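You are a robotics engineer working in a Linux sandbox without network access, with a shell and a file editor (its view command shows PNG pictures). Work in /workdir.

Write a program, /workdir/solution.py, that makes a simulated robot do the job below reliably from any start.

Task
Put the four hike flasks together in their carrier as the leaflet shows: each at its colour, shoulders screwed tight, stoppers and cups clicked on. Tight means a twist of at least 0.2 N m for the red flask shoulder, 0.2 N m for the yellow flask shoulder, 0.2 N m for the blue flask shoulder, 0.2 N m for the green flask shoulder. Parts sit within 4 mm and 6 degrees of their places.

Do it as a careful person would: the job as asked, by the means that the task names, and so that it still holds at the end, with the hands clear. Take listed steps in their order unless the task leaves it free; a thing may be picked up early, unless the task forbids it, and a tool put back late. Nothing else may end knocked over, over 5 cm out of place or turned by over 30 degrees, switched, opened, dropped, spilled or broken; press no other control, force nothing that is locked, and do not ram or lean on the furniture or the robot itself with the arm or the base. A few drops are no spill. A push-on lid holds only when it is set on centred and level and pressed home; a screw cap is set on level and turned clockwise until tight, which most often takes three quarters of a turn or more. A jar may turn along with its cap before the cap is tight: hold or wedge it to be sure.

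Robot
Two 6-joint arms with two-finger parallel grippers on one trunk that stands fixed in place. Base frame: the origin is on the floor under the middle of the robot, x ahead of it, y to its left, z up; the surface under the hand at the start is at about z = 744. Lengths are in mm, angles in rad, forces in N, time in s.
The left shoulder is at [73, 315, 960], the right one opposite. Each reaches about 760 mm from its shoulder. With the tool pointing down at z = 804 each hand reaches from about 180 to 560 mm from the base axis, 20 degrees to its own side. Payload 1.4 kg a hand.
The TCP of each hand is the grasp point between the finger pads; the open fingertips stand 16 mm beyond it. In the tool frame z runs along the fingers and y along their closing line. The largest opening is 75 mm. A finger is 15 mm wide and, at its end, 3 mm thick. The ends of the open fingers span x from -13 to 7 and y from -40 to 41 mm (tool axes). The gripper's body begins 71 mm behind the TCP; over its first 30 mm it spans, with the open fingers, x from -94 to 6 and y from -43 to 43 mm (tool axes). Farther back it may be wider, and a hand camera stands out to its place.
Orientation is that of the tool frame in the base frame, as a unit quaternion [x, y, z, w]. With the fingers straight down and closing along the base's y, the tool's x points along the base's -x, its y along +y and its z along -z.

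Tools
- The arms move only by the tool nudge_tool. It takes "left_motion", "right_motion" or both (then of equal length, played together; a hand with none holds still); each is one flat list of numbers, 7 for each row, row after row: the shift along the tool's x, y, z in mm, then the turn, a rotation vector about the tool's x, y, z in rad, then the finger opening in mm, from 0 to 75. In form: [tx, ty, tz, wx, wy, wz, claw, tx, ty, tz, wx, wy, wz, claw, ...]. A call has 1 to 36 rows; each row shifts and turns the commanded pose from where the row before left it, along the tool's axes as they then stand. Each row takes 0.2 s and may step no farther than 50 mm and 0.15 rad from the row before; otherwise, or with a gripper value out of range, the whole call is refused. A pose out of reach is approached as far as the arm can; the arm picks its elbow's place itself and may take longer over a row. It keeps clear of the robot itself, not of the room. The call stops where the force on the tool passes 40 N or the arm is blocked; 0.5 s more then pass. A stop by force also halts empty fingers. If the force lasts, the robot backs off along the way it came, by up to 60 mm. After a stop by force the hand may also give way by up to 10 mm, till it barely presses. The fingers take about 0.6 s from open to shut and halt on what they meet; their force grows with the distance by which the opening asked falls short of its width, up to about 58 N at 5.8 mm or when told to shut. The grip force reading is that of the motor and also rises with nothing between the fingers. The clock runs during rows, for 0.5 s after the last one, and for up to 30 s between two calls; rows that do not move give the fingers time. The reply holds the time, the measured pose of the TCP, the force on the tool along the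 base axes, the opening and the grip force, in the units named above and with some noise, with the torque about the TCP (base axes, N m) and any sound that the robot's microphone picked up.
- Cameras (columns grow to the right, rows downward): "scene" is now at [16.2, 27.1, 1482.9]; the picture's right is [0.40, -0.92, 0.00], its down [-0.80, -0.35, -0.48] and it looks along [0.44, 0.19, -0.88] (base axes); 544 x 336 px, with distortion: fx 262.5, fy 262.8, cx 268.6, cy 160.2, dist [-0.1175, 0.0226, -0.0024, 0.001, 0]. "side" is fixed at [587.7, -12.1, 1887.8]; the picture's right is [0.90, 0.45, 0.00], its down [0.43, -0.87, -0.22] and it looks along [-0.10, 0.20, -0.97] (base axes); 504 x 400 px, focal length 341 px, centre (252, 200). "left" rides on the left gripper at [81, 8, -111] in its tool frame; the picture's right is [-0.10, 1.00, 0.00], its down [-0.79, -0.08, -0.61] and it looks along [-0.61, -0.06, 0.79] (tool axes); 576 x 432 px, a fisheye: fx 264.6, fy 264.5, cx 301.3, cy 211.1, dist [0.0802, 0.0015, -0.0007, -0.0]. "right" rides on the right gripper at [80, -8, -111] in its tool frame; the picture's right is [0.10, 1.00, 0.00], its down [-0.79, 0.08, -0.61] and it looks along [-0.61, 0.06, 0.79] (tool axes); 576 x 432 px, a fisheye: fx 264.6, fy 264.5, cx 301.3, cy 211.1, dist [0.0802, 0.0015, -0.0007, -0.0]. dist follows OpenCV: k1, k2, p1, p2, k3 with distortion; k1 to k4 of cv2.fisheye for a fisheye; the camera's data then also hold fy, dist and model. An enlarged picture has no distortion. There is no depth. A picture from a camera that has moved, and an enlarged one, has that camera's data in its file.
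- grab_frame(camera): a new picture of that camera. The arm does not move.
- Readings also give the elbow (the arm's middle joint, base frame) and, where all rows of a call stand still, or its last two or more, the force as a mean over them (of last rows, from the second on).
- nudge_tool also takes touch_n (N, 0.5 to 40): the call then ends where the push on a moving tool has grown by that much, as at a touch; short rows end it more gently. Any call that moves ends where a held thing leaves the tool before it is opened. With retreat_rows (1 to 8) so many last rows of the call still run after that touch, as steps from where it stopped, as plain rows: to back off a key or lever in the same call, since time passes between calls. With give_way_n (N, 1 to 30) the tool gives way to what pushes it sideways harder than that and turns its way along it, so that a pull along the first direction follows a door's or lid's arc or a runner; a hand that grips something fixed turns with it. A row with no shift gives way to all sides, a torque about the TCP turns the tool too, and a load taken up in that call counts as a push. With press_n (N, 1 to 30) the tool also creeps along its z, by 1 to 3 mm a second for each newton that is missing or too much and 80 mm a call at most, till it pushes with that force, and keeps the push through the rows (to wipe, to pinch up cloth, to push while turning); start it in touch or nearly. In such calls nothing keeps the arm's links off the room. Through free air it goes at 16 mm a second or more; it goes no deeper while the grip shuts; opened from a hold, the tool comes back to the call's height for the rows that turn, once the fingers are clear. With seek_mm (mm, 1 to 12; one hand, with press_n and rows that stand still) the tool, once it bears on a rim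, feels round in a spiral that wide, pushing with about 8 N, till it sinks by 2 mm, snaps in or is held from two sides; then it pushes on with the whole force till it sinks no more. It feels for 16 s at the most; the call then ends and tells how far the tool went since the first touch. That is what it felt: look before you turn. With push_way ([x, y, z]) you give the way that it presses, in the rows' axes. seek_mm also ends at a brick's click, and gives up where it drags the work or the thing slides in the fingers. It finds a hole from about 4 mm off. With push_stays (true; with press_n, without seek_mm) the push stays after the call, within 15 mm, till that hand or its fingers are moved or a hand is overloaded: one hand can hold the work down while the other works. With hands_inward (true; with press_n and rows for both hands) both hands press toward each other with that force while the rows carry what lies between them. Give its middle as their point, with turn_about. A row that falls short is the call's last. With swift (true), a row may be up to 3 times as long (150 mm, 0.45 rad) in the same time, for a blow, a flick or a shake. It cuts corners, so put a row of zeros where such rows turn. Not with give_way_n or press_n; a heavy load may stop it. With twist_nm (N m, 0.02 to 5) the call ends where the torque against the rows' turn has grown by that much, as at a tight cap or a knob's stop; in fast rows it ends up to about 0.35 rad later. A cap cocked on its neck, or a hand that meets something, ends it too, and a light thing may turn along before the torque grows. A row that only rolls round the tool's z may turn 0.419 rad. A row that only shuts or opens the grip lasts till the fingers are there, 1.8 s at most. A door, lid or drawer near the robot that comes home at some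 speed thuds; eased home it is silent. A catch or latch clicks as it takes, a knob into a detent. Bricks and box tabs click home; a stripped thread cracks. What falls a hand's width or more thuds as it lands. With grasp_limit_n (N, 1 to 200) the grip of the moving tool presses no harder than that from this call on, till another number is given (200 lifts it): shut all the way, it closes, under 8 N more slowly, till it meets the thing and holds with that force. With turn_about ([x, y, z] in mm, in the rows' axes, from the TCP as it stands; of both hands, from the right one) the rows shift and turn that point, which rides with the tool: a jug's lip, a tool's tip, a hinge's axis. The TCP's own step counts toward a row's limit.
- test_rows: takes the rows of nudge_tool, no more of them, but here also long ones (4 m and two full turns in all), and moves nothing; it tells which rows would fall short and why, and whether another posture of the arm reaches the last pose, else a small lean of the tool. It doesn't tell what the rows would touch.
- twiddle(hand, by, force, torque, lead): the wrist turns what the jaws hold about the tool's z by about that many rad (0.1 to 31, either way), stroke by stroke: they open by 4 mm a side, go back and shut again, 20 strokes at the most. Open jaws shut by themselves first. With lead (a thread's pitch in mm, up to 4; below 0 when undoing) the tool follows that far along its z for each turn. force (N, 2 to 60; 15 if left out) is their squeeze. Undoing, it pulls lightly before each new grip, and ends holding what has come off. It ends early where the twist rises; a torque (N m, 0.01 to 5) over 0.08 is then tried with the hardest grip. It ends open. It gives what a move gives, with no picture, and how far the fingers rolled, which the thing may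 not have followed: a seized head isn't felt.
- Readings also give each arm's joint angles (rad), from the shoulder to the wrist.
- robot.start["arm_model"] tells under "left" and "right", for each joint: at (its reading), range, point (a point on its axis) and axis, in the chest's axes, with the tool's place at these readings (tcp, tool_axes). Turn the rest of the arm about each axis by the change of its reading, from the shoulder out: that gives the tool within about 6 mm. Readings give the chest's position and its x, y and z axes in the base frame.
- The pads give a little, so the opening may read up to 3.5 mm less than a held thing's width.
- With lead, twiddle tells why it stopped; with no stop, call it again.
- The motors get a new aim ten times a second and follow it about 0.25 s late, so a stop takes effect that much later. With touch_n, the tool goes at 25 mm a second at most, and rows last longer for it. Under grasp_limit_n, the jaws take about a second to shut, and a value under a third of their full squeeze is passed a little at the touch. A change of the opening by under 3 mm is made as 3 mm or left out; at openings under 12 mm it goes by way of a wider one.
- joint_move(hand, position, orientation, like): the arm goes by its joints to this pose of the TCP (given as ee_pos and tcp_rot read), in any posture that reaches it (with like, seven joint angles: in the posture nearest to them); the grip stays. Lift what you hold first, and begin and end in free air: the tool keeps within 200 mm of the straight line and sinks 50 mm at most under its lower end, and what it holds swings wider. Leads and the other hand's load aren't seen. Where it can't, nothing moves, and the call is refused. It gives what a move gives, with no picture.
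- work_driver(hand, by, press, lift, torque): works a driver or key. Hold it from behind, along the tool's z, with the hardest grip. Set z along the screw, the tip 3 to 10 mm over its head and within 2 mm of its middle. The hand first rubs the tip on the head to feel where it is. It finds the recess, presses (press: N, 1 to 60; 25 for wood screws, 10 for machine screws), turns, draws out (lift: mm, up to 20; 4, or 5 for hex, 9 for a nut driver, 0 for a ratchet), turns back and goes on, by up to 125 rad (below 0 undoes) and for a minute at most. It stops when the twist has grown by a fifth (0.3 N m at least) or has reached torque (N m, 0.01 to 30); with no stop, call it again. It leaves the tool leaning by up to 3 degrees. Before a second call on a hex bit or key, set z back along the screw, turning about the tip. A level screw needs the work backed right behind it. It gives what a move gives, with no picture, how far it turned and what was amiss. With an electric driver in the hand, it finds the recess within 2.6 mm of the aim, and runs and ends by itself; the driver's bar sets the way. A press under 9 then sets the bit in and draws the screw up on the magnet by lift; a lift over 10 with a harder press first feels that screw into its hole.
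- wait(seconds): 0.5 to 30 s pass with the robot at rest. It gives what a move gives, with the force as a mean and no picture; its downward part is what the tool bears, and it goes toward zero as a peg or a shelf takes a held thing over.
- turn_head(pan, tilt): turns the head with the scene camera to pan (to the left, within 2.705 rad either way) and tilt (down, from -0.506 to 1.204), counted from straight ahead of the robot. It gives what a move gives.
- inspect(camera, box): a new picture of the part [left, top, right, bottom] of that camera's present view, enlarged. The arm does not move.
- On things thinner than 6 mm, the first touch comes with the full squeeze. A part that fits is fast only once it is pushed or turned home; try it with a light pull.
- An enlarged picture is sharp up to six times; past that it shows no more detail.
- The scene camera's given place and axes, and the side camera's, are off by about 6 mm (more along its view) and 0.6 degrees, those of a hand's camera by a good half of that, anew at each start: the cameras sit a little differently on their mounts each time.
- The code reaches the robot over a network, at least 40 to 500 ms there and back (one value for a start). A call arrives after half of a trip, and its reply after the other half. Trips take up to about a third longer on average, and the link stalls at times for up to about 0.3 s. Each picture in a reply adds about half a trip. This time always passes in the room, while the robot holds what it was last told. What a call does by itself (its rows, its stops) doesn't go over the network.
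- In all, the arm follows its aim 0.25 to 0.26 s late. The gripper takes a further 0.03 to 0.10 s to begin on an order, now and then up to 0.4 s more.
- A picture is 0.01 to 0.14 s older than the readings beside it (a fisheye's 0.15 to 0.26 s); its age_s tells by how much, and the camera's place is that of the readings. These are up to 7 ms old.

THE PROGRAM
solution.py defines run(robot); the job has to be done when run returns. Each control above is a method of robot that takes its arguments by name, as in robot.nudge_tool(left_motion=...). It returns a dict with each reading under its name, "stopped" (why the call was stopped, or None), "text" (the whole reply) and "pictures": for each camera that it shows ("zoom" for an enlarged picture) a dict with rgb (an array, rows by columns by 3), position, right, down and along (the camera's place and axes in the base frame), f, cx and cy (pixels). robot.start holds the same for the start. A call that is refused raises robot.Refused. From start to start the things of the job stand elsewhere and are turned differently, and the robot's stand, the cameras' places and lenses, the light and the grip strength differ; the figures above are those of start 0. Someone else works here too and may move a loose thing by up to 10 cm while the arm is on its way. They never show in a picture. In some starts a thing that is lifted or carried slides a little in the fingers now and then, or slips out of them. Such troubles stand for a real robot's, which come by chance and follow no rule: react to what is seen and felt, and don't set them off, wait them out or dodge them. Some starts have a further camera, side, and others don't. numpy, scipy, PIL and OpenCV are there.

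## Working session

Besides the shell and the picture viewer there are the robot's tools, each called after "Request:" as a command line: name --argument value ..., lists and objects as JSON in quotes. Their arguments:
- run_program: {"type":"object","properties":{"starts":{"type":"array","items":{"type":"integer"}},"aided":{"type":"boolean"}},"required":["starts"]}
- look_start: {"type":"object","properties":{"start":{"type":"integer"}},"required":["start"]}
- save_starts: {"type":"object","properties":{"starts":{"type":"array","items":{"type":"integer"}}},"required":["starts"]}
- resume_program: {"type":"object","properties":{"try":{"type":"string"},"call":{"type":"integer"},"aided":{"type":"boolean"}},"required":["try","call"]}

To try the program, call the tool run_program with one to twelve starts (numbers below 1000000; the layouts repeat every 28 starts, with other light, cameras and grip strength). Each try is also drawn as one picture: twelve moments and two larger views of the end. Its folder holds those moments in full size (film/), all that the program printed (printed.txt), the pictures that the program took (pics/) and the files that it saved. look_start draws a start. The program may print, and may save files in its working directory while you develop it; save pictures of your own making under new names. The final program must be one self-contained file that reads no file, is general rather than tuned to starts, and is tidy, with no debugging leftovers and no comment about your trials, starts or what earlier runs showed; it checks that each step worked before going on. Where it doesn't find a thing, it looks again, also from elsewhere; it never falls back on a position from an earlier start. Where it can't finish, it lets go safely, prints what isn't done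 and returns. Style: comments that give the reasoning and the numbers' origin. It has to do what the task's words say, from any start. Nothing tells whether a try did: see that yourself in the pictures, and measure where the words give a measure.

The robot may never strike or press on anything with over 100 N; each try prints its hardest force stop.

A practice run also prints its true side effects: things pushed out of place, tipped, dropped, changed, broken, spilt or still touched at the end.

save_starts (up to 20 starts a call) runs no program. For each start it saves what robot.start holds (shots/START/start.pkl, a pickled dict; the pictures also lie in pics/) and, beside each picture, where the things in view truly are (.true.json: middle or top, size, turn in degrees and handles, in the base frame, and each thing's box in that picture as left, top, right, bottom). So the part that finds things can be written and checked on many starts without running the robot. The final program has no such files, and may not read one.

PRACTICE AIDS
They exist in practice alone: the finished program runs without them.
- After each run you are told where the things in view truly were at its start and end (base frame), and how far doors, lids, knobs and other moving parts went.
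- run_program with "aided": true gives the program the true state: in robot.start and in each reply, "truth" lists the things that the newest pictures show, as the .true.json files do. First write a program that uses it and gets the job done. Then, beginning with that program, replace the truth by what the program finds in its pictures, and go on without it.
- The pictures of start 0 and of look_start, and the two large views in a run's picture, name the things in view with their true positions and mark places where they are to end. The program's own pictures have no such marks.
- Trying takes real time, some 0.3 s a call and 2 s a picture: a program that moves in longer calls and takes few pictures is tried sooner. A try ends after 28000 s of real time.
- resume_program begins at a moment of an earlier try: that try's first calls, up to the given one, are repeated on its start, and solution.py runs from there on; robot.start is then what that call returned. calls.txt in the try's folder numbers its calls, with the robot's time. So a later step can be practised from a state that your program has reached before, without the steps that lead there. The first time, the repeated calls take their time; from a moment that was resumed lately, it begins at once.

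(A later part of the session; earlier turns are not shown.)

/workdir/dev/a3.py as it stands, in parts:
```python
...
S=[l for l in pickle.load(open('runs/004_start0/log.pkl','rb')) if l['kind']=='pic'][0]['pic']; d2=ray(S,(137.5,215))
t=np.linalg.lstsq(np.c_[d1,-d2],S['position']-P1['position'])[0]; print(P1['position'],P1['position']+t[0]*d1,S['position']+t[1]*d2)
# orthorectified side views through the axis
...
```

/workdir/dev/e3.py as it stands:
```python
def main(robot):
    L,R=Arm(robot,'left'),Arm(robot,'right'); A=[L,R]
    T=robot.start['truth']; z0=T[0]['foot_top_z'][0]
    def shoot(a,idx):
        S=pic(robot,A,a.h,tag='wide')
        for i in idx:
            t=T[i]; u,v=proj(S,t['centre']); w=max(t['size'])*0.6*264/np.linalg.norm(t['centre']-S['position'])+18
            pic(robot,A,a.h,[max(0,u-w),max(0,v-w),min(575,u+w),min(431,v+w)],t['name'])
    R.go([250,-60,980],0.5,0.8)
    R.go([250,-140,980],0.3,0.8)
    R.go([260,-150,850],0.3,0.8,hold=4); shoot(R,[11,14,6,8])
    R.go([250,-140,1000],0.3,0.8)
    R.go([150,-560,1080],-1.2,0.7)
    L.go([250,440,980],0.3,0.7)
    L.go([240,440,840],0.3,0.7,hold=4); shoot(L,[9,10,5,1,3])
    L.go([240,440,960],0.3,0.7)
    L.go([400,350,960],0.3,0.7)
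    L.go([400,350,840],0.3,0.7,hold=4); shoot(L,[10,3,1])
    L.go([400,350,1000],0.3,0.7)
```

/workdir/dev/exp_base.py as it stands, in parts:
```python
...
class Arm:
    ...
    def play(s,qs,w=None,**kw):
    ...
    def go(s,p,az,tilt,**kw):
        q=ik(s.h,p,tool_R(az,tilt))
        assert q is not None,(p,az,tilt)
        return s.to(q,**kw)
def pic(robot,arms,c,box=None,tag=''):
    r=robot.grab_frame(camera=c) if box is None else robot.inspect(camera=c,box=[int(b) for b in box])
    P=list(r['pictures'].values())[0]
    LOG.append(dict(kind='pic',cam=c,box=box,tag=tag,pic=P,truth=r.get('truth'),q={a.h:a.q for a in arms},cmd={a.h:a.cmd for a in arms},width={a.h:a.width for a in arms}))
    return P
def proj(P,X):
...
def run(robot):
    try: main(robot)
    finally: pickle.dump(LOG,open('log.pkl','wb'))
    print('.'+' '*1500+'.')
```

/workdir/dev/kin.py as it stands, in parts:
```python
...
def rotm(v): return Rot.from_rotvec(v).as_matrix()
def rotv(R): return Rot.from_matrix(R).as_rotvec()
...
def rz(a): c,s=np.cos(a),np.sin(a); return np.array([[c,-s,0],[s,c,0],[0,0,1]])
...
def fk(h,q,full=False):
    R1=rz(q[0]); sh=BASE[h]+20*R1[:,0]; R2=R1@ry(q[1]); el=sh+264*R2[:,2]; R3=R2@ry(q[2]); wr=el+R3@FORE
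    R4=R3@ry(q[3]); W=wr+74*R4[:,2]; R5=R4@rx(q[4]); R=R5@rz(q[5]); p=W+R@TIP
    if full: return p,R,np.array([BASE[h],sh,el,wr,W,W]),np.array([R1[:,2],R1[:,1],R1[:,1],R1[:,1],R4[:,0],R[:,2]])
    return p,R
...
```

View /workdir/pics/m.png

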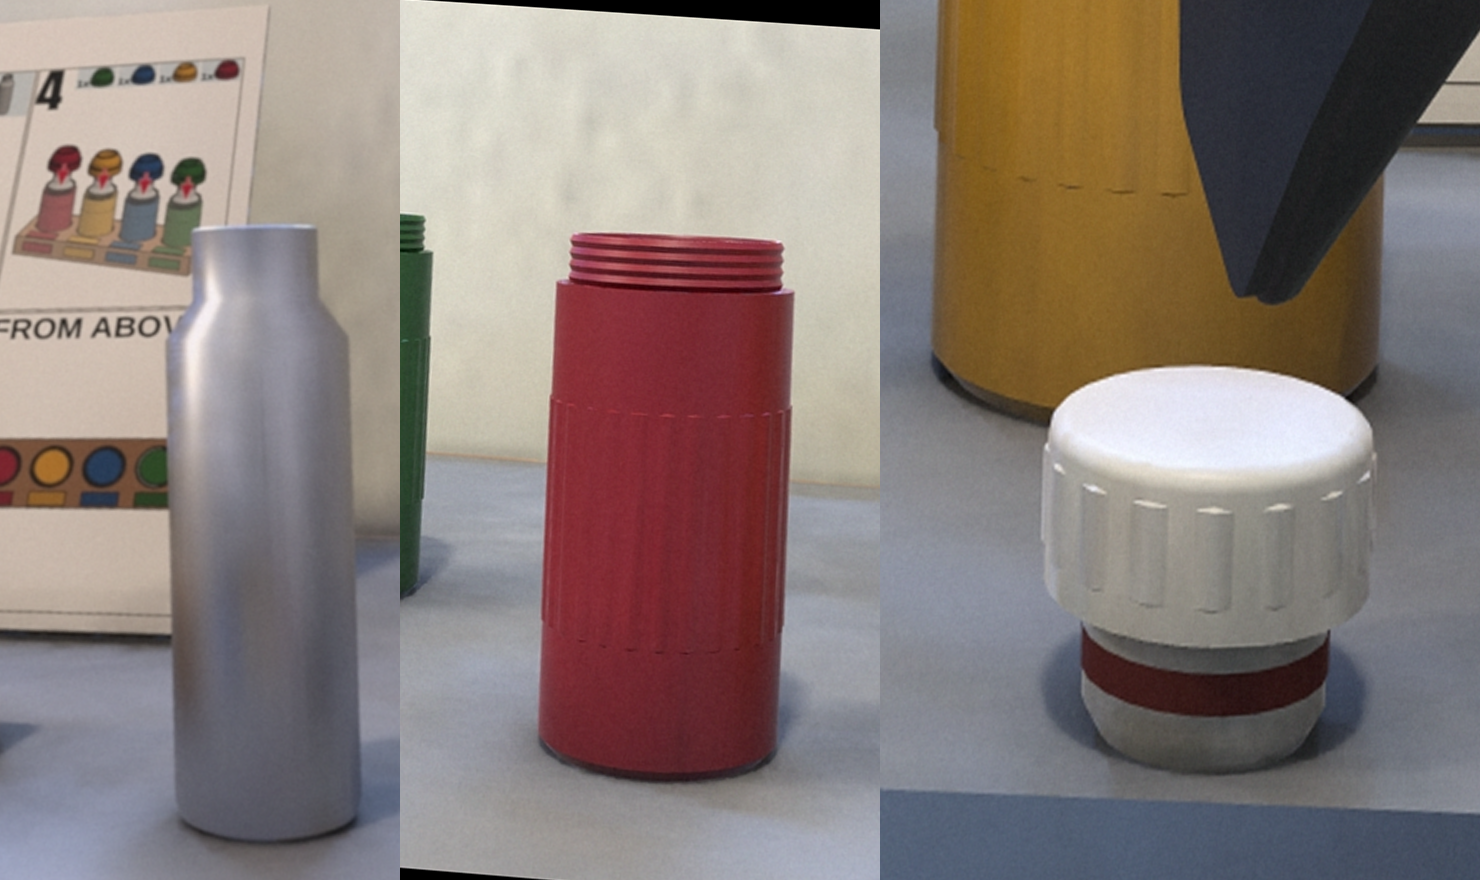

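View /workdir/pics/m2.png

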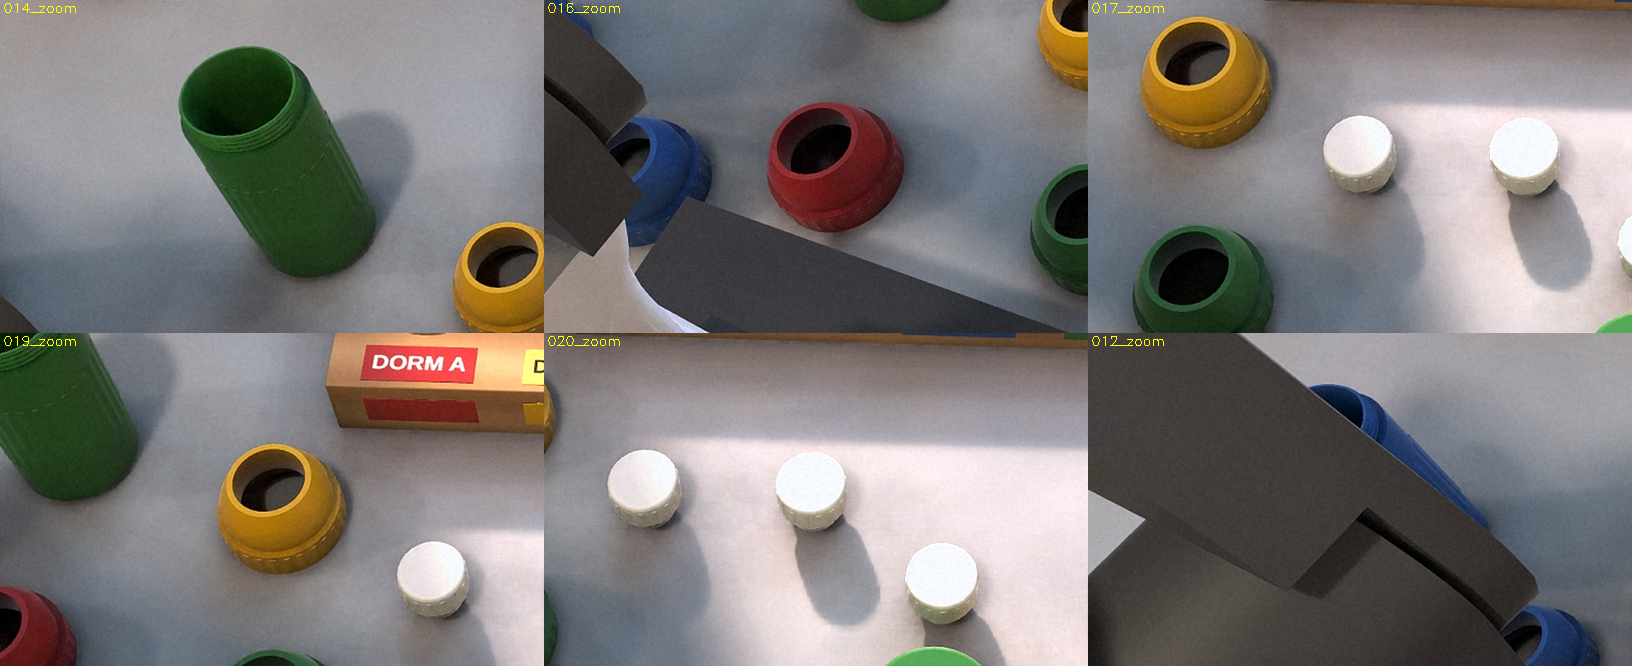

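```bash
cd /workdir; cat > dev/vis0.py <<'EOF'
def frame(R=np.eye(3),p=(0,0,0)):
    T=np.eye(4); T[:3,:3]=R; T[:3,3]=p; return T
def inv(T): return frame(T[:3,:3].T,-T[:3,:3].T@T[:3,3])
def apply(T,X): return np.asarray(X)@T[:3,:3].T+T[:3,3]
def unit(v): v=np.asarray(v,float); return v/(np.linalg.norm(v,axis=-1,keepdims=True)+1e-12)
def twist(x,c):
    R=rotm(x[3:]); return frame(R,c+x[:3]-R@c)
def untwist(T,c): return np.r_[apply(T,c)-c,rotv(T[:3,:3])]
class View:
    def __init__(s,P):
        s.P=P; s.rgb=P['rgb']; s.h,s.w=s.rgb.shape[:2]; s.f=P['f']
        s.T=frame(Rot.from_matrix(np.column_stack([P['right'],P['down'],P['along']])).as_matrix(),P['position'])
        L=np.log(cv2.GaussianBlur(s.rgb.astype(np.float32),(0,0),0.8)+14)
        C=L@np.array([[1/3,1/3,1/3],[.6,-.6,0],[.3,.3,-.6]],np.float32).T
        s.gx=cv2.Scharr(C,-1,1,0)/32; s.gy=cv2.Scharr(C,-1,0,1)/32
    def pix(s,X):
        P=s.P; x,y,z=np.moveaxis(X,-1,0)
        if P.get('model')=='fisheye':
            r=np.hypot(x,y)+1e-9; t=np.arctan2(r,z); k=P['dist']; g=t*(1+k[0]*t**2+k[1]*t**4+k[2]*t**6+k[3]*t**8)/r; u,v=x*g,y*g
        else:
            z=np.maximum(z,1); u,v=x/z,y/z
            if 'dist' in P:
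                k=P['dist']; r2=u*u+v*v; g=1+k[0]*r2+k[1]*r2**2+k[4]*r2**3
                u,v=u*g+2*k[2]*u*v+k[3]*(r2+2*u*u),v*g+k[2]*(r2+2*v*v)+2*k[3]*u*v
        return np.stack([P['f']*u+P['cx'],P.get('fy',P['f'])*v+P['cy']],-1)-0.5
    def project(s,X): return s.pix(apply(inv(s.T),X))
    def inside(s,uv,m=2): return (uv[...,0]>m)&(uv[...,0]<s.w-1-m)&(uv[...,1]>m)&(uv[...,1]<s.h-1-m)
def sample(im,uv):
    uv=uv.astype(np.float32); return cv2.remap(im,uv[...,0],uv[...,1],cv2.INTER_LINEAR)
class Turned:
    def __init__(s,prof,sharp):
        s.prof=np.array(prof,float); s.sharp=sharp; s.h=s.prof[:,1].max(); s.r=s.prof[:,0].max()
    def hides(s,X,eye):
        # exact crossing of the sight lines with each cone of the profile
        d=eye-X; L=np.linalg.norm(d,axis=1); d=d/L[:,None]
        a,b=s.prof[:-1],s.prof[1:]; dz=b[:,1]-a[:,1]; dz=np.where(abs(dz)<0.02,0.02,dz); m=((b[:,0]-a[:,0])/dz)[:,None]
        r0=a[:,:1]+m*(X[:,2]-a[:,1:]); r1=m*d[:,2]
        A=d[:,0]**2+d[:,1]**2-r1**2; B=X[:,0]*d[:,0]+X[:,1]*d[:,1]-r0*r1; C=X[:,0]**2+X[:,1]**2-r0**2
        D=B*B-A*C; out=np.zeros(len(X),bool); root=np.sqrt(np.maximum(D,0))
        for sg in (-1,1):
            t=(-B+sg*root)/(A+1e-12); u=(X[:,2]+t*d[:,2]-a[:,1:])/dz[:,None]
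            out|=((D>0)&(t>0.7)&(t<L)&(u>=0)&(u<=1)).any(0)
        return out
    def contour(s,eye,step):
        rho,h,az=np.hypot(eye[0],eye[1]),eye[2],np.arctan2(eye[1],eye[0]); P=s.prof
        t=unit(np.diff(P,axis=0)); n=np.c_[t[:,1],-t[:,0]]
        X=[];T=[];K=[]
        for i in range(len(t)):
            if n[i,0]>0.05:
                c=(P[i,0]-n[i,1]*(h-P[i,1])/n[i,0])/rho; k=int(round(np.linalg.norm(P[i+1]-P[i])/step))
                if abs(c)<1 and k:
                    u=(np.arange(k)+.5)/k; rz_=P[i]+u[:,None]*(P[i+1]-P[i])
                    for a in (az+np.arccos(c),az-np.arccos(c)):
                        e=np.array([[np.cos(a),np.sin(a),0],[0,0,1]]); X.append(rz_@e); T.append(np.tile(t[i]@e,(k,1))); K.append(i+u)
            if i and P[i,0]>0:
                k=int(2*np.pi*P[i,0]/step); a=(np.arange(k)+.5)*2*np.pi/k
                f=[n[j,0]*(rho*np.cos(a)-P[i,0])+n[j,1]*(h-P[i,1])>0 for j in (i-1,i)]
                convex=t[i-1,0]*t[i,1]-t[i-1,1]*t[i,0]>0
                a=a[((f[0]!=f[1])&convex)|(f[0]&f[1]&(i in s.sharp))]+az
                X.append(np.c_[P[i,0]*np.cos(a),P[i,0]*np.sin(a),0*a+P[i,1]]); T.append(np.c_[-np.sin(a),np.cos(a),0*a]); K.append(0*a+i)
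        return np.vstack(X),np.vstack(T),np.concatenate(K)
SH={'case':Turned([(0,0),(27.5,0),(29.75,2.5),(29.75,112),(26.6,112),(26.6,125),(24.2,125.4),(24.2,3),(0,3)],[6]),
 'liner':Turned([(0,0),(20,0),(22.2,1.5),(23,4),(23,116),(15.5,128),(15.5,145.6),(12.5,145.6),(12.5,3),(0,3)],[7]),
 'stopper':Turned([(0,0),(9.5,0),(12,4.5),(12,7),(12,11.5),(12,15),(15.5,15),(15.6,29),(14.3,30.4),(0,30.4)],[3,4]),
 'shoulder':Turned([(27,14),(27,0),(29.75,0),(29.75,15),(26.5,15),(26.5,24),(19,40),(16,40),(16,28),(27,14)],[3,6,7]),
 'cup':Turned([(0,44),(25,44),(27,0),(29.75,0),(29.75,10),(28.5,44),(26.5,47),(0,47)],[6])}
WELLS=np.array([[-120,10],[-40,10],[40,10],[120,10.]])
class Carrier:
    h=40
    def hides(s,X,eye):
        d=eye-X; lo=(np.array([-164.7,-53.7,0])-X)/(d+1e-9); hi=(np.array([164.7,53.7,39.7])-X)/(d+1e-9)
        t0=np.minimum(lo,hi).max(1); t1=np.maximum(lo,hi).min(1)
        top=X+d*hi[:,2:]
        well=((np.linalg.norm(top[:,None,:2]-WELLS,axis=2)<32)&(np.linalg.norm(X[:,None,:2]-WELLS,axis=2)<32)).any(1)
        return (t1>np.maximum(t0,0))&(t0<1)&~well
    def contour(s,eye,step):
        X=[];T=[];K=[]
        def loop(P,kk):
            P=np.array(P,float)
            for j,(a,b) in enumerate(zip(P,np.roll(P,-1,0))):
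                k=max(1,int(np.linalg.norm(b-a)/step/1.5)); X.append(a+(np.arange(k)[:,None]+.5)/k*(b-a)); T.append(np.tile(unit(b-a),(k,1))); K.append(np.full(k,kk+j))
        loop([(-165,-54,40),(165,-54,40),(165,54,40),(-165,54,40)],0)
        for x,y in WELLS:
            loop([(x-28,-49.5,40.3),(x+28,-49.5,40.3),(x+28,-28.5,40.3),(x-28,-28.5,40.3)],4)
            loop([(x-28,-54.3,10),(x+28,-54.3,10),(x+28,-54.3,30),(x-28,-54.3,30)],8)
            k=int(200/step); a=np.arange(k)*2*np.pi/k; e=np.c_[np.cos(a),np.sin(a),0*a]
            face=((eye-[x,y,40]-32.5*e)*([0,0,1]-e)).sum(1)>0
            X.append(np.array([x,y,40])+32.5*e-2*face[:,None]*(e+[0,0,1])); T.append(np.c_[-e[:,1],e[:,0],0*a]); K.append(12+face)
        return np.vstack(X),np.vstack(T),np.concatenate(K)
SH['carrier']=Carrier()
def outline(view,items,others=(),px=5):
    eye=view.T[:3,3]; Xs=[];Ts=[];Ks=[];Is=[]
    for i,(k,T) in enumerate(items):
        e=apply(inv(T),eye); X,Tn,K=SH[k].contour(e,np.clip(px*np.linalg.norm(e)/view.f,1,6))
        Xs.append(apply(T,X)); Ts.append(Tn@T[:3,:3].T); Ks.append(K); Is.append(np.full(len(K),i))
    X,Tn,K,I=np.vstack(Xs),np.vstack(Ts),np.concatenate(Ks),np.concatenate(Is)
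    ok=view.inside(view.project(X),-40)
    X,Tn,K,I=X[ok],Tn[ok],K[ok],I[ok]; ok=np.ones(len(X),bool)
    for k,T in list(items)+list(others): ok&=~SH[k].hides(apply(inv(T),X),apply(inv(T),eye))
    return X[ok],Tn[ok],K[ok],I[ok]
def normals(view,X,Tn):
    uv=view.project(X); t=unit(view.project(X+0.1*Tn)-uv); return uv,np.c_[t[:,1],-t[:,0]]
def edges(view,uv,n,reach):
    k=np.arange(-reach-1,reach+2); P=uv[:,None]+k[None,:,None]*n[:,None]; t=np.c_[-n[:,1],n[:,0]]
    gx=sum(sample(view.gx,P+o*t[:,None]) for o in (-1.5,0,1.5))/3; gy=sum(sample(view.gy,P+o*t[:,None]) for o in (-1.5,0,1.5))/3
    a=np.linalg.norm(gx*n[:,None,:1]+gy*n[:,None,1:],axis=2); b=np.linalg.norm(gx*t[:,None,:1]+gy*t[:,None,1:],axis=2)
    m=a[:,1:-1]; peak=(m>a[:,:-2])&(m>=a[:,2:])
    g=np.maximum(m-2*b[:,1:-1]-0.004,0)*peak
    off=k[1:-1]+0.5*(a[:,2:]-a[:,:-2])/np.maximum(2*m-a[:,2:]-a[:,:-2],1e-6)*peak
    return off,g/(g+0.04)
def shift_search(view,uv,n,reach):
    S=np.zeros((2*reach+1,2*reach+1),np.float32); b=np.round(np.arctan2(n[:,1],n[:,0])/np.pi*12).astype(int)%12
    for j in range(12):
        c,s=np.cos(j*np.pi/12),np.sin(j*np.pi/12)
        g=np.maximum(np.linalg.norm(view.gx*c+view.gy*s,axis=2)-1.5*np.linalg.norm(view.gy*c-view.gx*s,axis=2),0).astype(np.float32)
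        g=cv2.GaussianBlur(cv2.dilate(g/(g+0.04),np.ones((3,3))),(0,0),1.2); g=np.pad(g,reach+50)
        for u,v in np.round(uv[b==j]).astype(int)+50: S+=g[v:v+2*reach+1,u:u+2*reach+1]
    v,u=np.unravel_index(S.argmax(),S.shape); return np.array([u-reach,v-reach]),S.max()/len(uv)
def fit(view,items,c,sig,x=None,reaches=(10,7,5,3,3,2,2),others=()):
    x=np.zeros(6) if x is None else x.copy(); Pr=np.diag(1/np.array(sig)**2)
    for reach in reaches:
        M=twist(x,c); X,Tn,K,I=outline(view,[(k,M@T) for k,T in items],others)
        uv,n=normals(view,X,Tn); ok=view.inside(uv,3); X,uv,n,K,I=X[ok],uv[ok],n[ok],K[ok],I[ok]
        off,g=edges(view,uv,n,reach+2)
        G=np.stack([((view.project(X+0.1*e)-uv)*n).sum(1)*10 for e in np.eye(3)],1); Jm=np.hstack([G,np.cross(X-c-x[:3],G)])
        dx=np.zeros(6)
        for it in range(4):
            sg=reach*(0.6 if it<2 else 0.4)
            r=off-(Jm@dx)[:,None]; w=g**2*np.exp(-.5*(r/sg)**2); j=w.argmax(1); ar=np.arange(len(j)); w=w[ar,j]; w=w/(w+0.1); o=off[ar,j]
            W=w/(0.5*reach)**2; H=Jm.T@(W[:,None]*Jm)
            dx=np.linalg.solve(H+Pr,Jm.T@(W*o)-Pr@x)
        x=untwist(twist(dx,c+x[:3])@M,c)
    r=o-Jm@dx
    return dict(x=x,M=twist(x,c),H=H,r=r,w=w,uv=uv+n*(Jm@dx)[:,None],n=n,K=K,I=I,G=G,J=Jm,X=X,score=np.mean((abs(r)<1.2)&(w>0.2)))
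def draw(view,res,s=2):
    im=cv2.resize(view.rgb[...,::-1],None,fx=s,fy=s,interpolation=cv2.INTER_CUBIC)
    for F in res:
        for (u,v),r,w in zip((F['uv']+.5)*s-.5,F['r'],F['w']):
            cv2.circle(im,(int(round(u)),int(round(v))),1,(0,255,0) if abs(r)<1.2 and w>.2 else (255,0,255),-1)
    return im
def true_items(T): return [(t['name'].split()[-1],frame(rz(np.radians(t['yaw'])),[*t['centre'][:2],t['foot_top_z'][0]])) for t in T]
EOF
cat > dev/a4.py <<'EOF'
exec(open('dev/kin.py').read()); exec(open('dev/vis0.py').read())
OUT={}
for s in (0,3,7):
    LOG=pickle.load(open(f'runs/004_start{s}/log.pkl','rb')); items=true_items([l for l in LOG if l['kind']=='pic'][0]['truth']); OUT[s]=[]
    ims=[]
    for l in [l for l in LOG if l['kind']=='pic' and l['tag']=='cal']:
        t0=time.time(); v=View(l['pic']); c=v.T[:3,3]
        X,Tn,K,I=outline(v,items); best=None
        for roll in (-.06,-.03,0,.03,.06):
            M=twist(np.r_[0,0,0,roll*v.T[:3,2]],c); uv,n=normals(v,apply(M,X),Tn); ok=v.inside(uv,-30)
            d,sc=shift_search(v,uv[ok],n[ok],25)
            if best is None or sc>best[0]: best=(sc,d,roll)
        sc,d,roll=best
        x=np.r_[0,0,0,v.T[:3,:3]@[-d[1]/290,d[0]/290,roll]]
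        F=fit(v,items,c,[15,15,15,.1,.1,.1],x)
        Tt=inv(F['M'])@v.T; e=untwist(inv(F['M']),c)
        if s==0: print(s,'%.2f'%F['score'],len(F['r']),e[:3],np.degrees(e[3:]),'%.1fs'%(time.time()-t0))
        OUT[s].append(dict(q=l['q']['left'],cmd=l['cmd']['left'],Tread=v.T,Ttrue=Tt,score=F['score'],H=F['H']))
        ims.append(draw(v,[F],1.5))
    if s==0: cv2.imwrite('pics/m.png',np.hstack([ims[1],ims[5]]))
pickle.dump(OUT,open('dev/cal.pkl','wb'))
EOF
python dev/a4.py
```

```text
0 0.79 561 [-5.4  -0.5  -1.25] [-2.09 -0.8   1.4 ] 1.3s
0 0.82 977 [-2.22 -1.36 -0.81] [-1.65 -1.78  1.71] 1.2s
0 0.74 503 [-3.26  0.15  0.74] [-2.19 -0.99  1.31] 1.2s
0 0.75 472 [-2.98 -1.    2.  ] [-2.12 -0.82  0.86] 1.3s
0 0.75 470 [-2.36  0.08  1.24] [-2.31 -0.56  1.19] 1.1s
0 0.81 919 [-2.13 -1.45 -0.26] [-1.71 -1.33  1.9 ] 1.1s
0 0.70 781 [-2.89 -1.02 -1.05] [-1.26 -0.46  2.18] 1.1s
0 0.69 726 [-4.16 -1.63 -0.9 ] [-1.31 -0.43  1.86] 1.3s
0 0.86 848 [-2.3  -1.28  0.92] [-2.04 -1.27  1.26] 1.3s
0 0.79 453 [-1.1  -0.4   1.31] [-1.83 -1.86  1.67] 1.3s
0 0.83 1052 [-3.   -0.85 -1.47] [-1.43 -1.37  2.34] 1.4s
0 0.83 1089 [-2.81 -1.24 -1.4 ] [-1.61 -1.33  2.28] 1.2s
0 0.78 504 [-2.09 -0.64  0.45] [-2.13 -1.32  1.15] 1.1s
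0 0.74 422 [-5.02 -0.66 -1.08] [-1.99 -0.43  1.66] 1.2s
0 0.80 936 [-2.35 -0.25 -0.04] [-1.66 -0.9   1.95] 1.3s
0 0.82 1001 [-2.31 -0.75  0.01] [-1.48 -0.9   1.93] 1.4s
0 0.76 534 [-2.49  0.1   0.6 ] [-2.1  -0.62  1.24] 1.3s
0 0.75 562 [-6.64 -0.16 -1.44] [-1.55 -0.02  1.39] 1.0s
0 0.77 704 [-3.54 -1.29  0.1 ] [-2.21 -1.    0.91] 1.2s
0 0.77 693 [-3.46 -0.51 -0.08] [-2.08 -0.94  1.56] 1.3s
0 0.82 890 [-2.58 -1.48 -0.79] [-2.01 -1.32  1.56] 1.2s
0 0.79 535 [-2.87 -1.65  1.23] [-2.07 -1.37  1.33] 1.1s
0 0.76 613 [-4.21  0.79 -0.31] [-1.69 -0.56  1.93] 1.3s
0 0.75 550 [-6.3   0.55  0.56] [-1.65 -0.3   1.89] 1.0s
0 0.74 553 [-2.22  0.43  0.37] [-2.04 -0.71  1.41] 1.2s
0 0.66 480 [-6.03  0.29  0.9 ] [-1.16  0.24  1.87] 1.4s
0 0.72 415 [-4.96 -0.04 -2.  ] [-2.08 -0.59  1.4 ] 1.2s
0 0.70 346 [-6.37 -0.36 -2.24] [-2.34 -0.66  1.41] 1.3s
0 0.70 630 [-5.46 -0.55 -0.16] [-1.41 -0.16  1.77] 1.2s
0 0.70 579 [-3.23 -0.24  0.12] [-2.04 -0.68  1.46] 1.3s
0 0.79 850 [-2.9  -2.21 -0.79] [-1.68 -1.71  1.69] 1.3s
0 0.79 959 [-2.47 -1.55 -1.27] [-1.27 -1.76  1.84] 1.4s
```

View /workdir/pics/m.png

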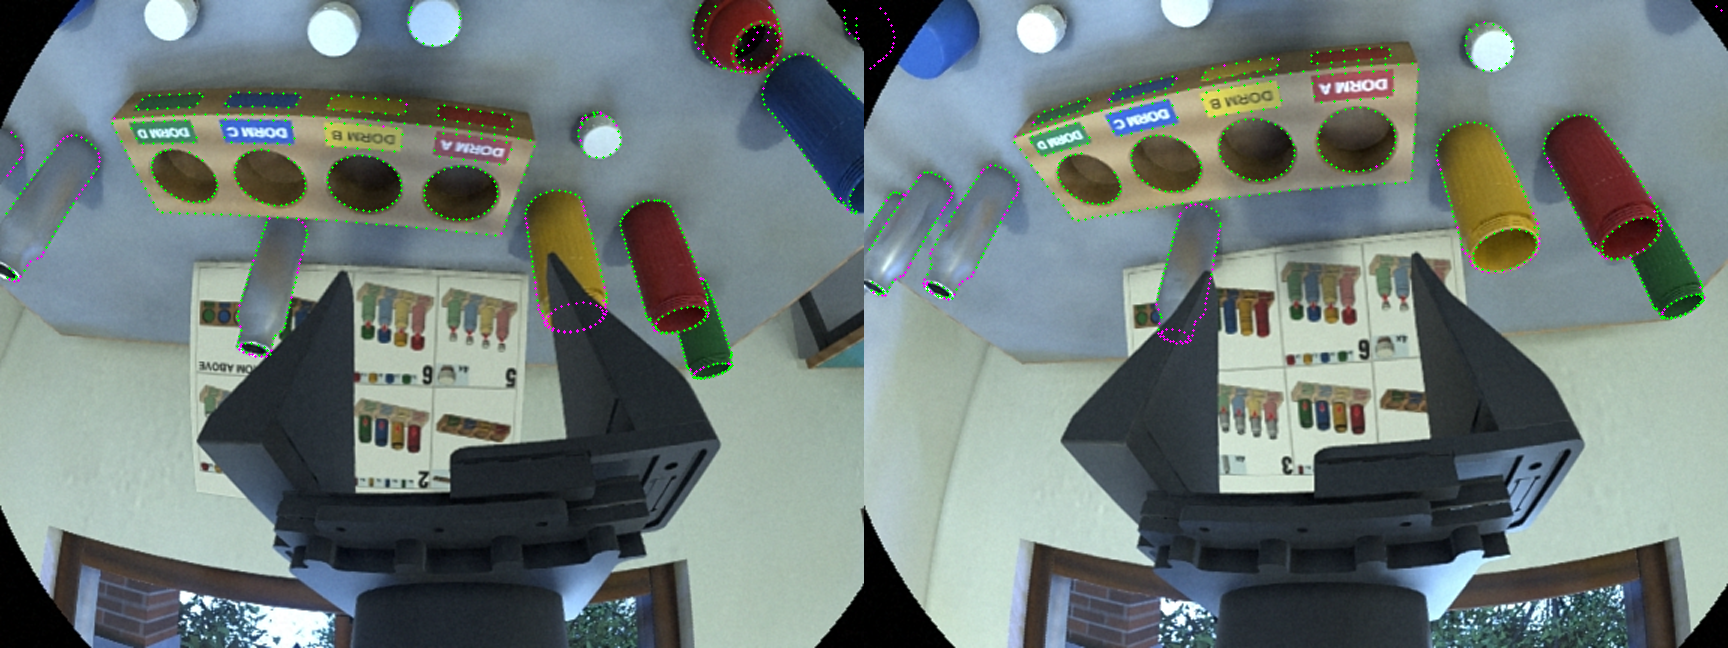

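```bash
cd /workdir; cat > dev/a5.py <<'EOF'
exec(open('dev/kin.py').read()); exec(open('dev/vis0.py').read())
OUT=pickle.load(open('dev/cal.pkl','rb'))
for s,D in OUT.items():
    D=[d for d in D if d['score']>0.55]; print('start',s,len(D))
    def design(d,terms):
        q=d['q']; p,R,P,A=fk('left',q,True); c=d['Tread'][:3,3]
        Jc=np.vstack([np.cross(A,c-P).T,A.T]); cols=[Jc,np.block([[R,0*R],[0*R,R]])]; pri=[.03]*6+[3]*3+[.006]*3
        g=(np.cross(p-R@[44,0,100]-P,[0,0,-1])*A).sum(1)/100
        if 'g' in terms: cols.append(Jc*g); pri+=[.03]*6
        if 'q' in terms: cols.append(Jc*(q-[0,0.5,1.2,1,0,0])); pri+=[.03]*6
        if 'b' in terms: cols.append(Jc*np.sign(d['cmd']-q)); pri+=[.02]*6
        if 's' in terms: cols.append(Jc*np.sign(np.round(g,2))); pri+=[.02]*6
        if '2' in terms: cols.append(Jc*(q-[0,0.5,1.2,1,0,0])**2); pri+=[.03]*6
        return np.hstack(cols),np.array(pri),untwist(d['Ttrue']@inv(d['Tread']),c)
    for terms in ['','g','q','b','s','qb','gb','qb2','gqbs']:
        W=1/np.array([.7]*3+[.002]*3); L=[design(d,terms) for d in D]
        A=np.vstack([a*W[:,None] for a,_,_ in L]+[np.diag(1/L[0][1])]); b=np.concatenate([e*W for _,_,e in L]+[0*L[0][1]])
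        x=np.linalg.lstsq(A,b)[0]; r=np.array([e-a@x for a,_,e in L])
        print('%5s'%terms,r[:,:3].std(0),np.degrees(r[:,3:].std(0)),(x[:6]*1e3).round(),(x[12:]*1e3).round())
EOF
python dev/a5.py
```

```text
start 0 32
      [1.22 0.8  1.37] [0.18 0.15 0.21] [  4. -21.  30. -30.   3. -34.] []
    g [1.21 0.81 1.11] [0.18 0.17 0.2 ] [  3. -30.  50. -30.   3. -34.] [-0.  3. -7. 12. 26. -0.]
    q [1.07 0.78 1.13] [0.18 0.18 0.19] [  4. -22.  33. -33.   3. -34.] [  3.  -2. -12. -10.  -2.  -6.]
    b [1.12 0.76 1.3 ] [0.17 0.16 0.11] [  3. -20.  28. -29.   3. -34.] [-2. -0. -1. -1. -2. -2.]
    s [1.21 0.8  1.37] [0.18 0.15 0.21] [  4. -15.  21. -20.   3. -34.] [-0. -7.  9. -9.  1.  0.]
   qb [0.99 0.65 1.1 ] [0.16 0.18 0.13] [  4. -21.  33. -30.   3. -34.] [  5.  -1. -11. -10.  -1.  -1.  -2.  -0.  -0.  -0.  -2.  -2.]
   gb [1.14 0.77 1.07] [0.17 0.18 0.11] [  3. -32.  48. -33.   3. -34.] [-0.  3. -7. 10.  7. -0. -2. -1. -1. -0. -2. -2.]
  qb2 [0.97 0.64 1.12] [0.16 0.18 0.13] [  5. -23.  34. -31.   4. -34.] [  8. -13. -13. -12.   3.  -1.  -2.  -1.  -0.  -0.  -2.  -2.   4. -17.   1.  -5. -18.  -3.]
 gqbs [0.99 0.65 1.1 ] [0.17 0.18 0.12] [  5. -20.  26. -22.   3. -34.] [  0.   2.  -1.  -1.   3.   0.   5.  -5. -12. -10.  -2.  -1.  -2.  -1.  -0.  -0.  -2.  -2.   0.  -9.  12. -10.  -1.   0.]
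start 3 31
      [1.25 1.4  1.96] [0.27 0.35 0.28] [ -6.   5.   9.  -1. -29.  30.] []
    g [1.23 1.46 1.67] [0.28 0.3  0.27] [ -6.  17. -37.  14. -28.  31.] [ -0.  -3.  16. -25.  22.   0.]
    q [1.28 1.32 1.7 ] [0.29 0.3  0.23] [ -9.   8.   5.  -4. -28.  30.] [-14.  -0.  12.  16.  -6.  -7.]
    b [1.29 1.15 1.89] [0.27 0.29 0.14] [ -7.   9.   9.  -6. -28.  30.] [-4. -1.  1.  2. -2. -3.]
    s [1.25 1.4  1.96] [0.27 0.35 0.28] [ -6.   4.   6.  -1. -29.  30.] [-0.  2.  3. -0.  0.  0.]
   qb [1.28 1.13 1.7 ] [0.28 0.29 0.13] [ -8.  10.   4.  -2. -27.  30.] [-5.  1. 10. 11. -9. -2. -3. -1.  0.  1. -2. -2.]
   gb [1.21 1.16 1.67] [0.27 0.29 0.14] [ -7.  14. -36.   8. -28.  31.] [  0.  -2.  15. -19.  17.   0.  -4.  -1.   0.   1.  -1.  -2.]
  qb2 [1.27 1.14 1.7 ] [0.27 0.29 0.13] [ -8.   6.   6.  -2. -26.  30.] [ -2. -22.   0.   7.  -8.  -2.  -3.  -1.   0.   1.  -2.  -2.   8. -27.   8.  -7. -18.   3.]
 gqbs [1.2  1.13 1.65] [0.27 0.29 0.13] [ -8.  37. -50.  11. -28.  31.] [ -0. -11.  24. -24.   8.   0.  -4.  24.  -0.  -4.  -7.  -2.  -3.  -1.   0.   1.  -1.  -2.  -0.  16. -22.   5.  -1.   0.]
start 7 32
      [0.76 1.18 1.05] [0.14 0.16 0.23] [ -3.  -3.  14. -13. -22. -22.] []
    g [0.72 1.19 1.  ] [0.13 0.16 0.21] [ -3.  -2.  -2.  -4. -22. -22.] [-0.  0.  5. -6. 27.  0.]
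    q [0.74 0.92 1.  ] [0.13 0.16 0.2 ] [ -5.   0.  10. -12. -22. -23.] [-10.   4.   5.   3.  -6.  -7.]
    b [0.7  1.08 1.04] [0.12 0.15 0.13] [ -4.  -1.  13. -11. -22. -23.] [-2. -1. -0. -1. -2. -2.]
    s [0.74 1.19 1.04] [0.14 0.16 0.22] [ -3.  -2.  10.  -8. -22. -22.] [ 0. -1.  4. -3.  1.  0.]
   qb [0.73 0.91 1.  ] [0.12 0.14 0.14] [ -5.   1.   9.  -9. -22. -23.] [-6.  5.  6.  7. -6. -2. -2. -1. -1. -1. -2. -2.]
   gb [0.73 1.08 0.99] [0.12 0.14 0.13] [ -4.  -4.  -4.  -4. -22. -23.] [  0.   1.   6. -10.  12.   0.  -2.  -1.  -1.  -1.  -1.  -2.]
  qb2 [0.71 0.88 0.97] [0.11 0.14 0.14] [ -5.  -1.  10.  -8. -20. -23.] [ -4. -11.   1.   4.  -5.  -2.  -2.  -1.  -1.  -1.  -2.  -1.   9. -22.   4.  -4. -16.   7.]
 gqbs [0.71 0.89 0.99] [0.12 0.14 0.14] [ -5.   9. -11.  -3. -22. -23.] [ 0. -3.  8. -4. -2.  0. -6. 12.  3.  5. -4. -2. -2. -1. -1. -1. -2. -2.  0.  4. -5. -1.  0.  0.]
```

```bash
cd /workdir; cat > dev/e4.py <<'EOF'
def main(robot):
    L,R=Arm(robot,'left'),Arm(robot,'right'); A=[L,R]
    R.go([380,-120,1080],1.0,0.9,hold=4)
    def shoot(c):
        S=pic(robot,A,c,tag='wide'); X=L.p+L.R@[-20,0,-90]; u,v=proj(S,X); w=150*S['f']/np.linalg.norm(X-S['position'])
        pic(robot,A,c,[max(0,u-w),max(0,v-w),min(540,u+w),min(335,v+w)],'g')
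    L.go([380,400,1040],0,0.3,hold=4); shoot('right')
    L.go([420,420,1000],1.57,0.0,hold=4); shoot('right')
    L.go([420,360,1000],-1.57,0.0,hold=4); shoot('right')
    L.go([380,400,1040],0,0.3,hold=4)
    for w in (75,60,30,0):
        L.play([L.cmd]*4,w=w); pic(robot,A,'left',[120,100,490,340],'f')
EOF
cat dev/kin.py dev/exp_base.py dev/e4.py > solution.py; sed -i "s/print('.'+' '\*1500+'.')/pass/" solution.py dev/exp_base.py
```

```text
(no output)
```

Request:
run_program --starts '[0]'

```text
start 0: the program ran to its end; ended at 32 s after 19 calls; force stops 0; side effects: none; picture: runs/008_start0/film.png
truly, at the start (base frame, mm): flask carrier middle [492.0, 189.0, 764.0], turned -88.0 degrees; red flask case middle [518.0, 518.0, 807.0], turned 1.0 degrees; flask liner middle [502.0, -258.0, 817.0], turned 17.0 degrees; yellow flask case middle [533.0, 414.0, 807.0], turned 107.0 degrees; flask liner middle [607.0, 141.0, 817.0], turned 63.0 degrees; blue flask case middle [328.0, 557.0, 807.0], turned -89.0 degrees; flask liner middle [491.0, -172.0, 817.0], turned -16.0 degrees; green flask case middle [625.0, 663.0, 807.0], turned 148.0 degrees; flask liner middle [509.0, -71.0, 817.0], turned -71.0 degrees; red flask shoulder middle [311.0, 469.0, 764.0], turned -5.0 degrees; flask stopper middle [426.0, 406.0, 759.0], turned 69.0 degrees; red flask cup middle [332.0, -217.0, 768.0], turned -93.0 degrees; yellow flask shoulder middle [275.0, 269.0, 764.0], turned 17.0 degrees; flask stopper middle [365.0, 265.0, 759.0], turned -75.0 degrees; yellow flask cup middle [307.0, -98.0, 768.0], turned 30.0 degrees; blue flask shoulder middle [236.0, 580.0, 764.0], turned -11.0 degrees
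truly, at the end (base frame, mm): flask carrier middle [492.0, 189.0, 764.0], turned -88.0 degrees; red flask case middle [518.0, 518.0, 807.0], turned 1.0 degrees; flask liner middle [502.0, -258.0, 817.0], turned 17.0 degrees; yellow flask case middle [533.0, 414.0, 807.0], turned 107.0 degrees; flask liner middle [607.0, 141.0, 817.0], turned 63.0 degrees; blue flask case middle [328.0, 557.0, 807.0], turned -89.0 degrees; flask liner middle [491.0, -172.0, 817.0], turned -16.0 degrees; green flask case middle [625.0, 663.0, 807.0], turned 148.0 degrees; flask liner middle [509.0, -71.0, 817.0], turned -71.0 degrees; red flask shoulder middle [311.0, 469.0, 764.0], turned -5.0 degrees; flask stopper middle [426.0, 406.0, 759.0], turned 69.0 degrees; red flask cup middle [332.0, -217.0, 768.0], turned -93.0 degrees; yellow flask shoulder middle [275.0, 269.0, 764.0], turned 17.0 degrees; flask stopper middle [365.0, 265.0, 759.0], turned -75.0 degrees; yellow flask cup middle [307.0, -98.0, 768.0], turned 30.0 degrees; blue flask shoulder middle [236.0, 580.0, 764.0], turned -11.0 degrees
```

```bash
cd /workdir; cat > dev/a6.py <<'EOF'
exec(open('dev/kin.py').read()); exec(open('dev/vis0.py').read())
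LOG=pickle.load(open('runs/008_start0/log.pkl','rb'))
Z=[l for l in LOG if l['kind']=='pic' and l['tag']=='g']; ims=[]
for i,l in enumerate(Z):
    v=View(l['pic']); p,R=fk('left',l['q']['left']+np.array([4,-21,30,-30,3,-34])*1e-3); s=2
    X,Y=np.meshgrid(np.arange(-130*s,130*s)/s,np.arange(-280*s,50*s)/s)
    e=R[:,0] if i==0 else R[:,1]
    im=sample(v.rgb,v.project(p+X[...,None]*e+Y[...,None]*R[:,2]-(i>0)*20*R[:,0]))[...,::-1]
    im=(255*(im/255)**0.55).astype(np.uint8).copy()
    for a in range(-120,121,20):
        for b in range(-280,41,20): cv2.circle(im,((a+130)*s,(b+280)*s),2 if a%100==0 and b%100==0 else 1,(0,0,255),-1)
    print(R.T@(v.T[:3,3]-p)); ims.append(im)
cv2.imwrite('pics/m.png',np.hstack(ims))
EOF
python dev/a6.py
```

```text
[  65.24 -635.4   -73.08]
[652.3  118.87 -92.76]
[-592.92 -138.32  -84.23]
```

View /workdir/pics/m.png

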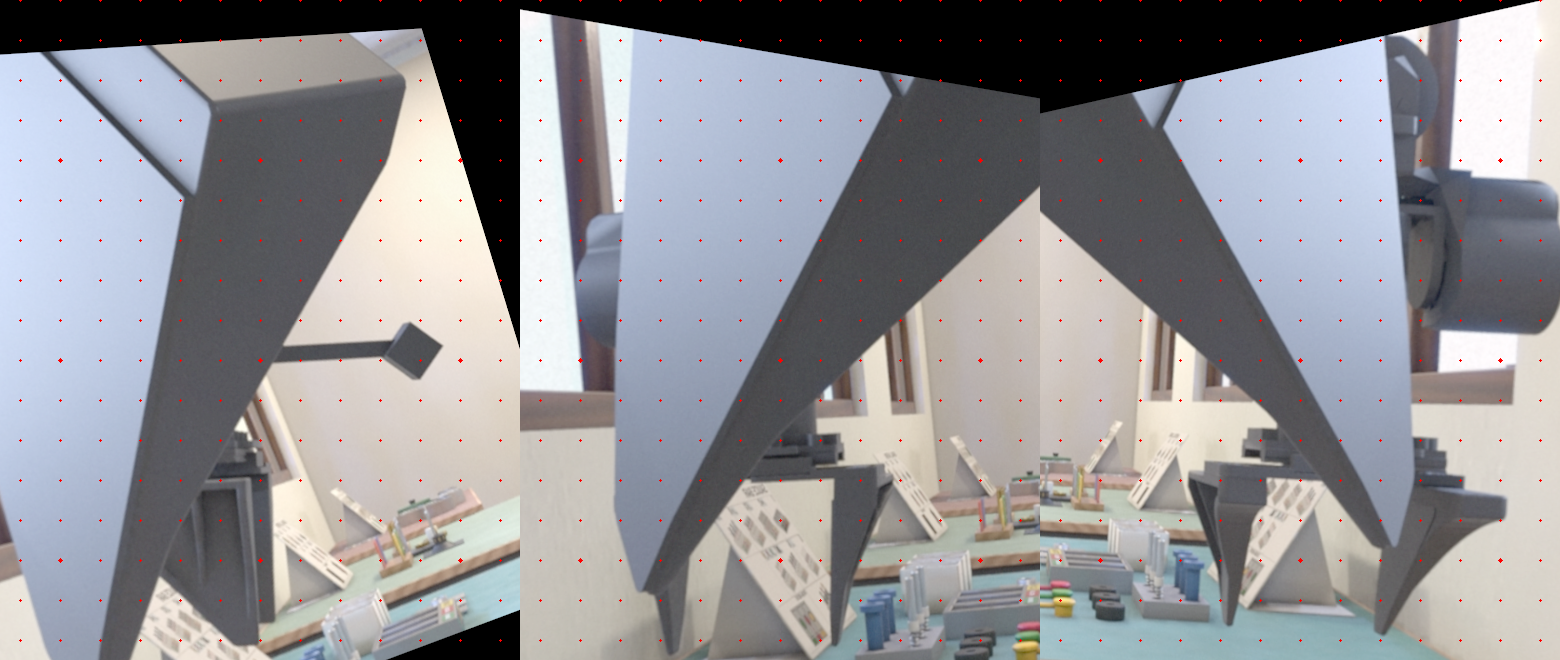

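```bash
cd /workdir; sed -i 's/R.go(\[380,-120,1080\],1.0,0.9,hold=4)/R.go([400,-80,1100],1.35,1.35,hold=4)/' dev/e4.py; cat dev/kin.py dev/exp_base.py dev/e4.py > solution.py
```

```text
(no output)
```

Request:
run_program --starts '[0]' --aided true

```text
start 0: the program ran to its end; ended at 33 s after 19 calls; force stops 0; side effects: none; picture: runs/009_start0/film.png
truly, at the start (base frame, mm): flask carrier middle [492.0, 189.0, 764.0], turned -88.0 degrees; red flask case middle [518.0, 518.0, 807.0], turned 1.0 degrees; flask liner middle [502.0, -258.0, 817.0], turned 17.0 degrees; yellow flask case middle [533.0, 414.0, 807.0], turned 107.0 degrees; flask liner middle [607.0, 141.0, 817.0], turned 63.0 degrees; blue flask case middle [328.0, 557.0, 807.0], turned -89.0 degrees; flask liner middle [491.0, -172.0, 817.0], turned -16.0 degrees; green flask case middle [625.0, 663.0, 807.0], turned 148.0 degrees; flask liner middle [509.0, -71.0, 817.0], turned -71.0 degrees; red flask shoulder middle [311.0, 469.0, 764.0], turned -5.0 degrees; flask stopper middle [426.0, 406.0, 759.0], turned 69.0 degrees; red flask cup middle [332.0, -217.0, 768.0], turned -93.0 degrees; yellow flask shoulder middle [275.0, 269.0, 764.0], turned 17.0 degrees; flask stopper middle [365.0, 265.0, 759.0], turned -75.0 degrees; yellow flask cup middle [307.0, -98.0, 768.0], turned 30.0 degrees; blue flask shoulder middle [236.0, 580.0, 764.0], turned -11.0 degrees
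truly, at the end (base frame, mm): flask carrier middle [492.0, 189.0, 764.0], turned -88.0 degrees; red flask case middle [518.0, 518.0, 807.0], turned 1.0 degrees; flask liner middle [502.0, -258.0, 817.0], turned 17.0 degrees; yellow flask case middle [533.0, 414.0, 807.0], turned 107.0 degrees; flask liner middle [607.0, 141.0, 817.0], turned 63.0 degrees; blue flask case middle [328.0, 557.0, 807.0], turned -89.0 degrees; flask liner middle [491.0, -172.0, 817.0], turned -16.0 degrees; green flask case middle [625.0, 663.0, 807.0], turned 148.0 degrees; flask liner middle [509.0, -71.0, 817.0], turned -71.0 degrees; red flask shoulder middle [311.0, 469.0, 764.0], turned -5.0 degrees; flask stopper middle [426.0, 406.0, 759.0], turned 69.0 degrees; red flask cup middle [332.0, -217.0, 768.0], turned -93.0 degrees; yellow flask shoulder middle [275.0, 269.0, 764.0], turned 17.0 degrees; flask stopper middle [365.0, 265.0, 759.0], turned -75.0 degrees; yellow flask cup middle [307.0, -98.0, 768.0], turned 30.0 degrees; blue flask shoulder middle [236.0, 580.0, 764.0], turned -11.0 degrees
```

```bash
cd /workdir; sed -i 's/008_start0/009_start0/; s/-280\*s,50\*s/-280*s,80*s/; s/range(-280,41,20)/range(-280,81,20)/' dev/a6.py; cat >> dev/a6.py <<'EOF'
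Z=[l for l in LOG if l['kind']=='pic' and l['tag']=='f']
cv2.imwrite('pics/m2.png',np.hstack([(255*(l['pic']['rgb'][...,::-1]/255)**0.6).astype(np.uint8) for l in (Z[0],Z[2],Z[3])])); print([(l['width'],l['pic']['f'],l['pic']['cx'],l['pic']['cy']) for l in Z])
for h in ('left','right'):
    Ts=[inv(frame(*fk(h,l['q'][h])[::-1]))@View(l['pic']).T for l in LOG if l['kind']=='pic' and l['cam']==h]; print(h,np.mean(Ts,0).round(4).tolist())
EOF
python dev/a6.py
```

```text
[  12.46 -604.52  -11.95]
[620.92  55.83 -49.1 ]
[-562.65  -68.51  -45.51]
[({'left': 75.1, 'right': 75.1}, 334.5, 280.2, 272.1), ({'left': 59.8, 'right': 75.1}, 334.5, 280.2, 272.1), ({'left': 29.9, 'right': 75.1}, 334.5, 280.2, 272.1), ({'left': 0.0, 'right': 75.1}, 334.5, 280.2, 272.1)]
left [[-0.0968, -0.7862, -0.6103, 79.3469], [0.9953, -0.076, -0.0599, 8.1759], [0.0007, -0.6133, 0.7899, -111.4994], [0.0, 0.0, 0.0, 1.0]]
right [[0.0995, -0.7874, -0.6084, 80.5518], [0.995, 0.0788, 0.0608, -8.3916], [0.0001, -0.6114, 0.7913, -110.3553], [0.0, 0.0, 0.0, 1.0]]
```

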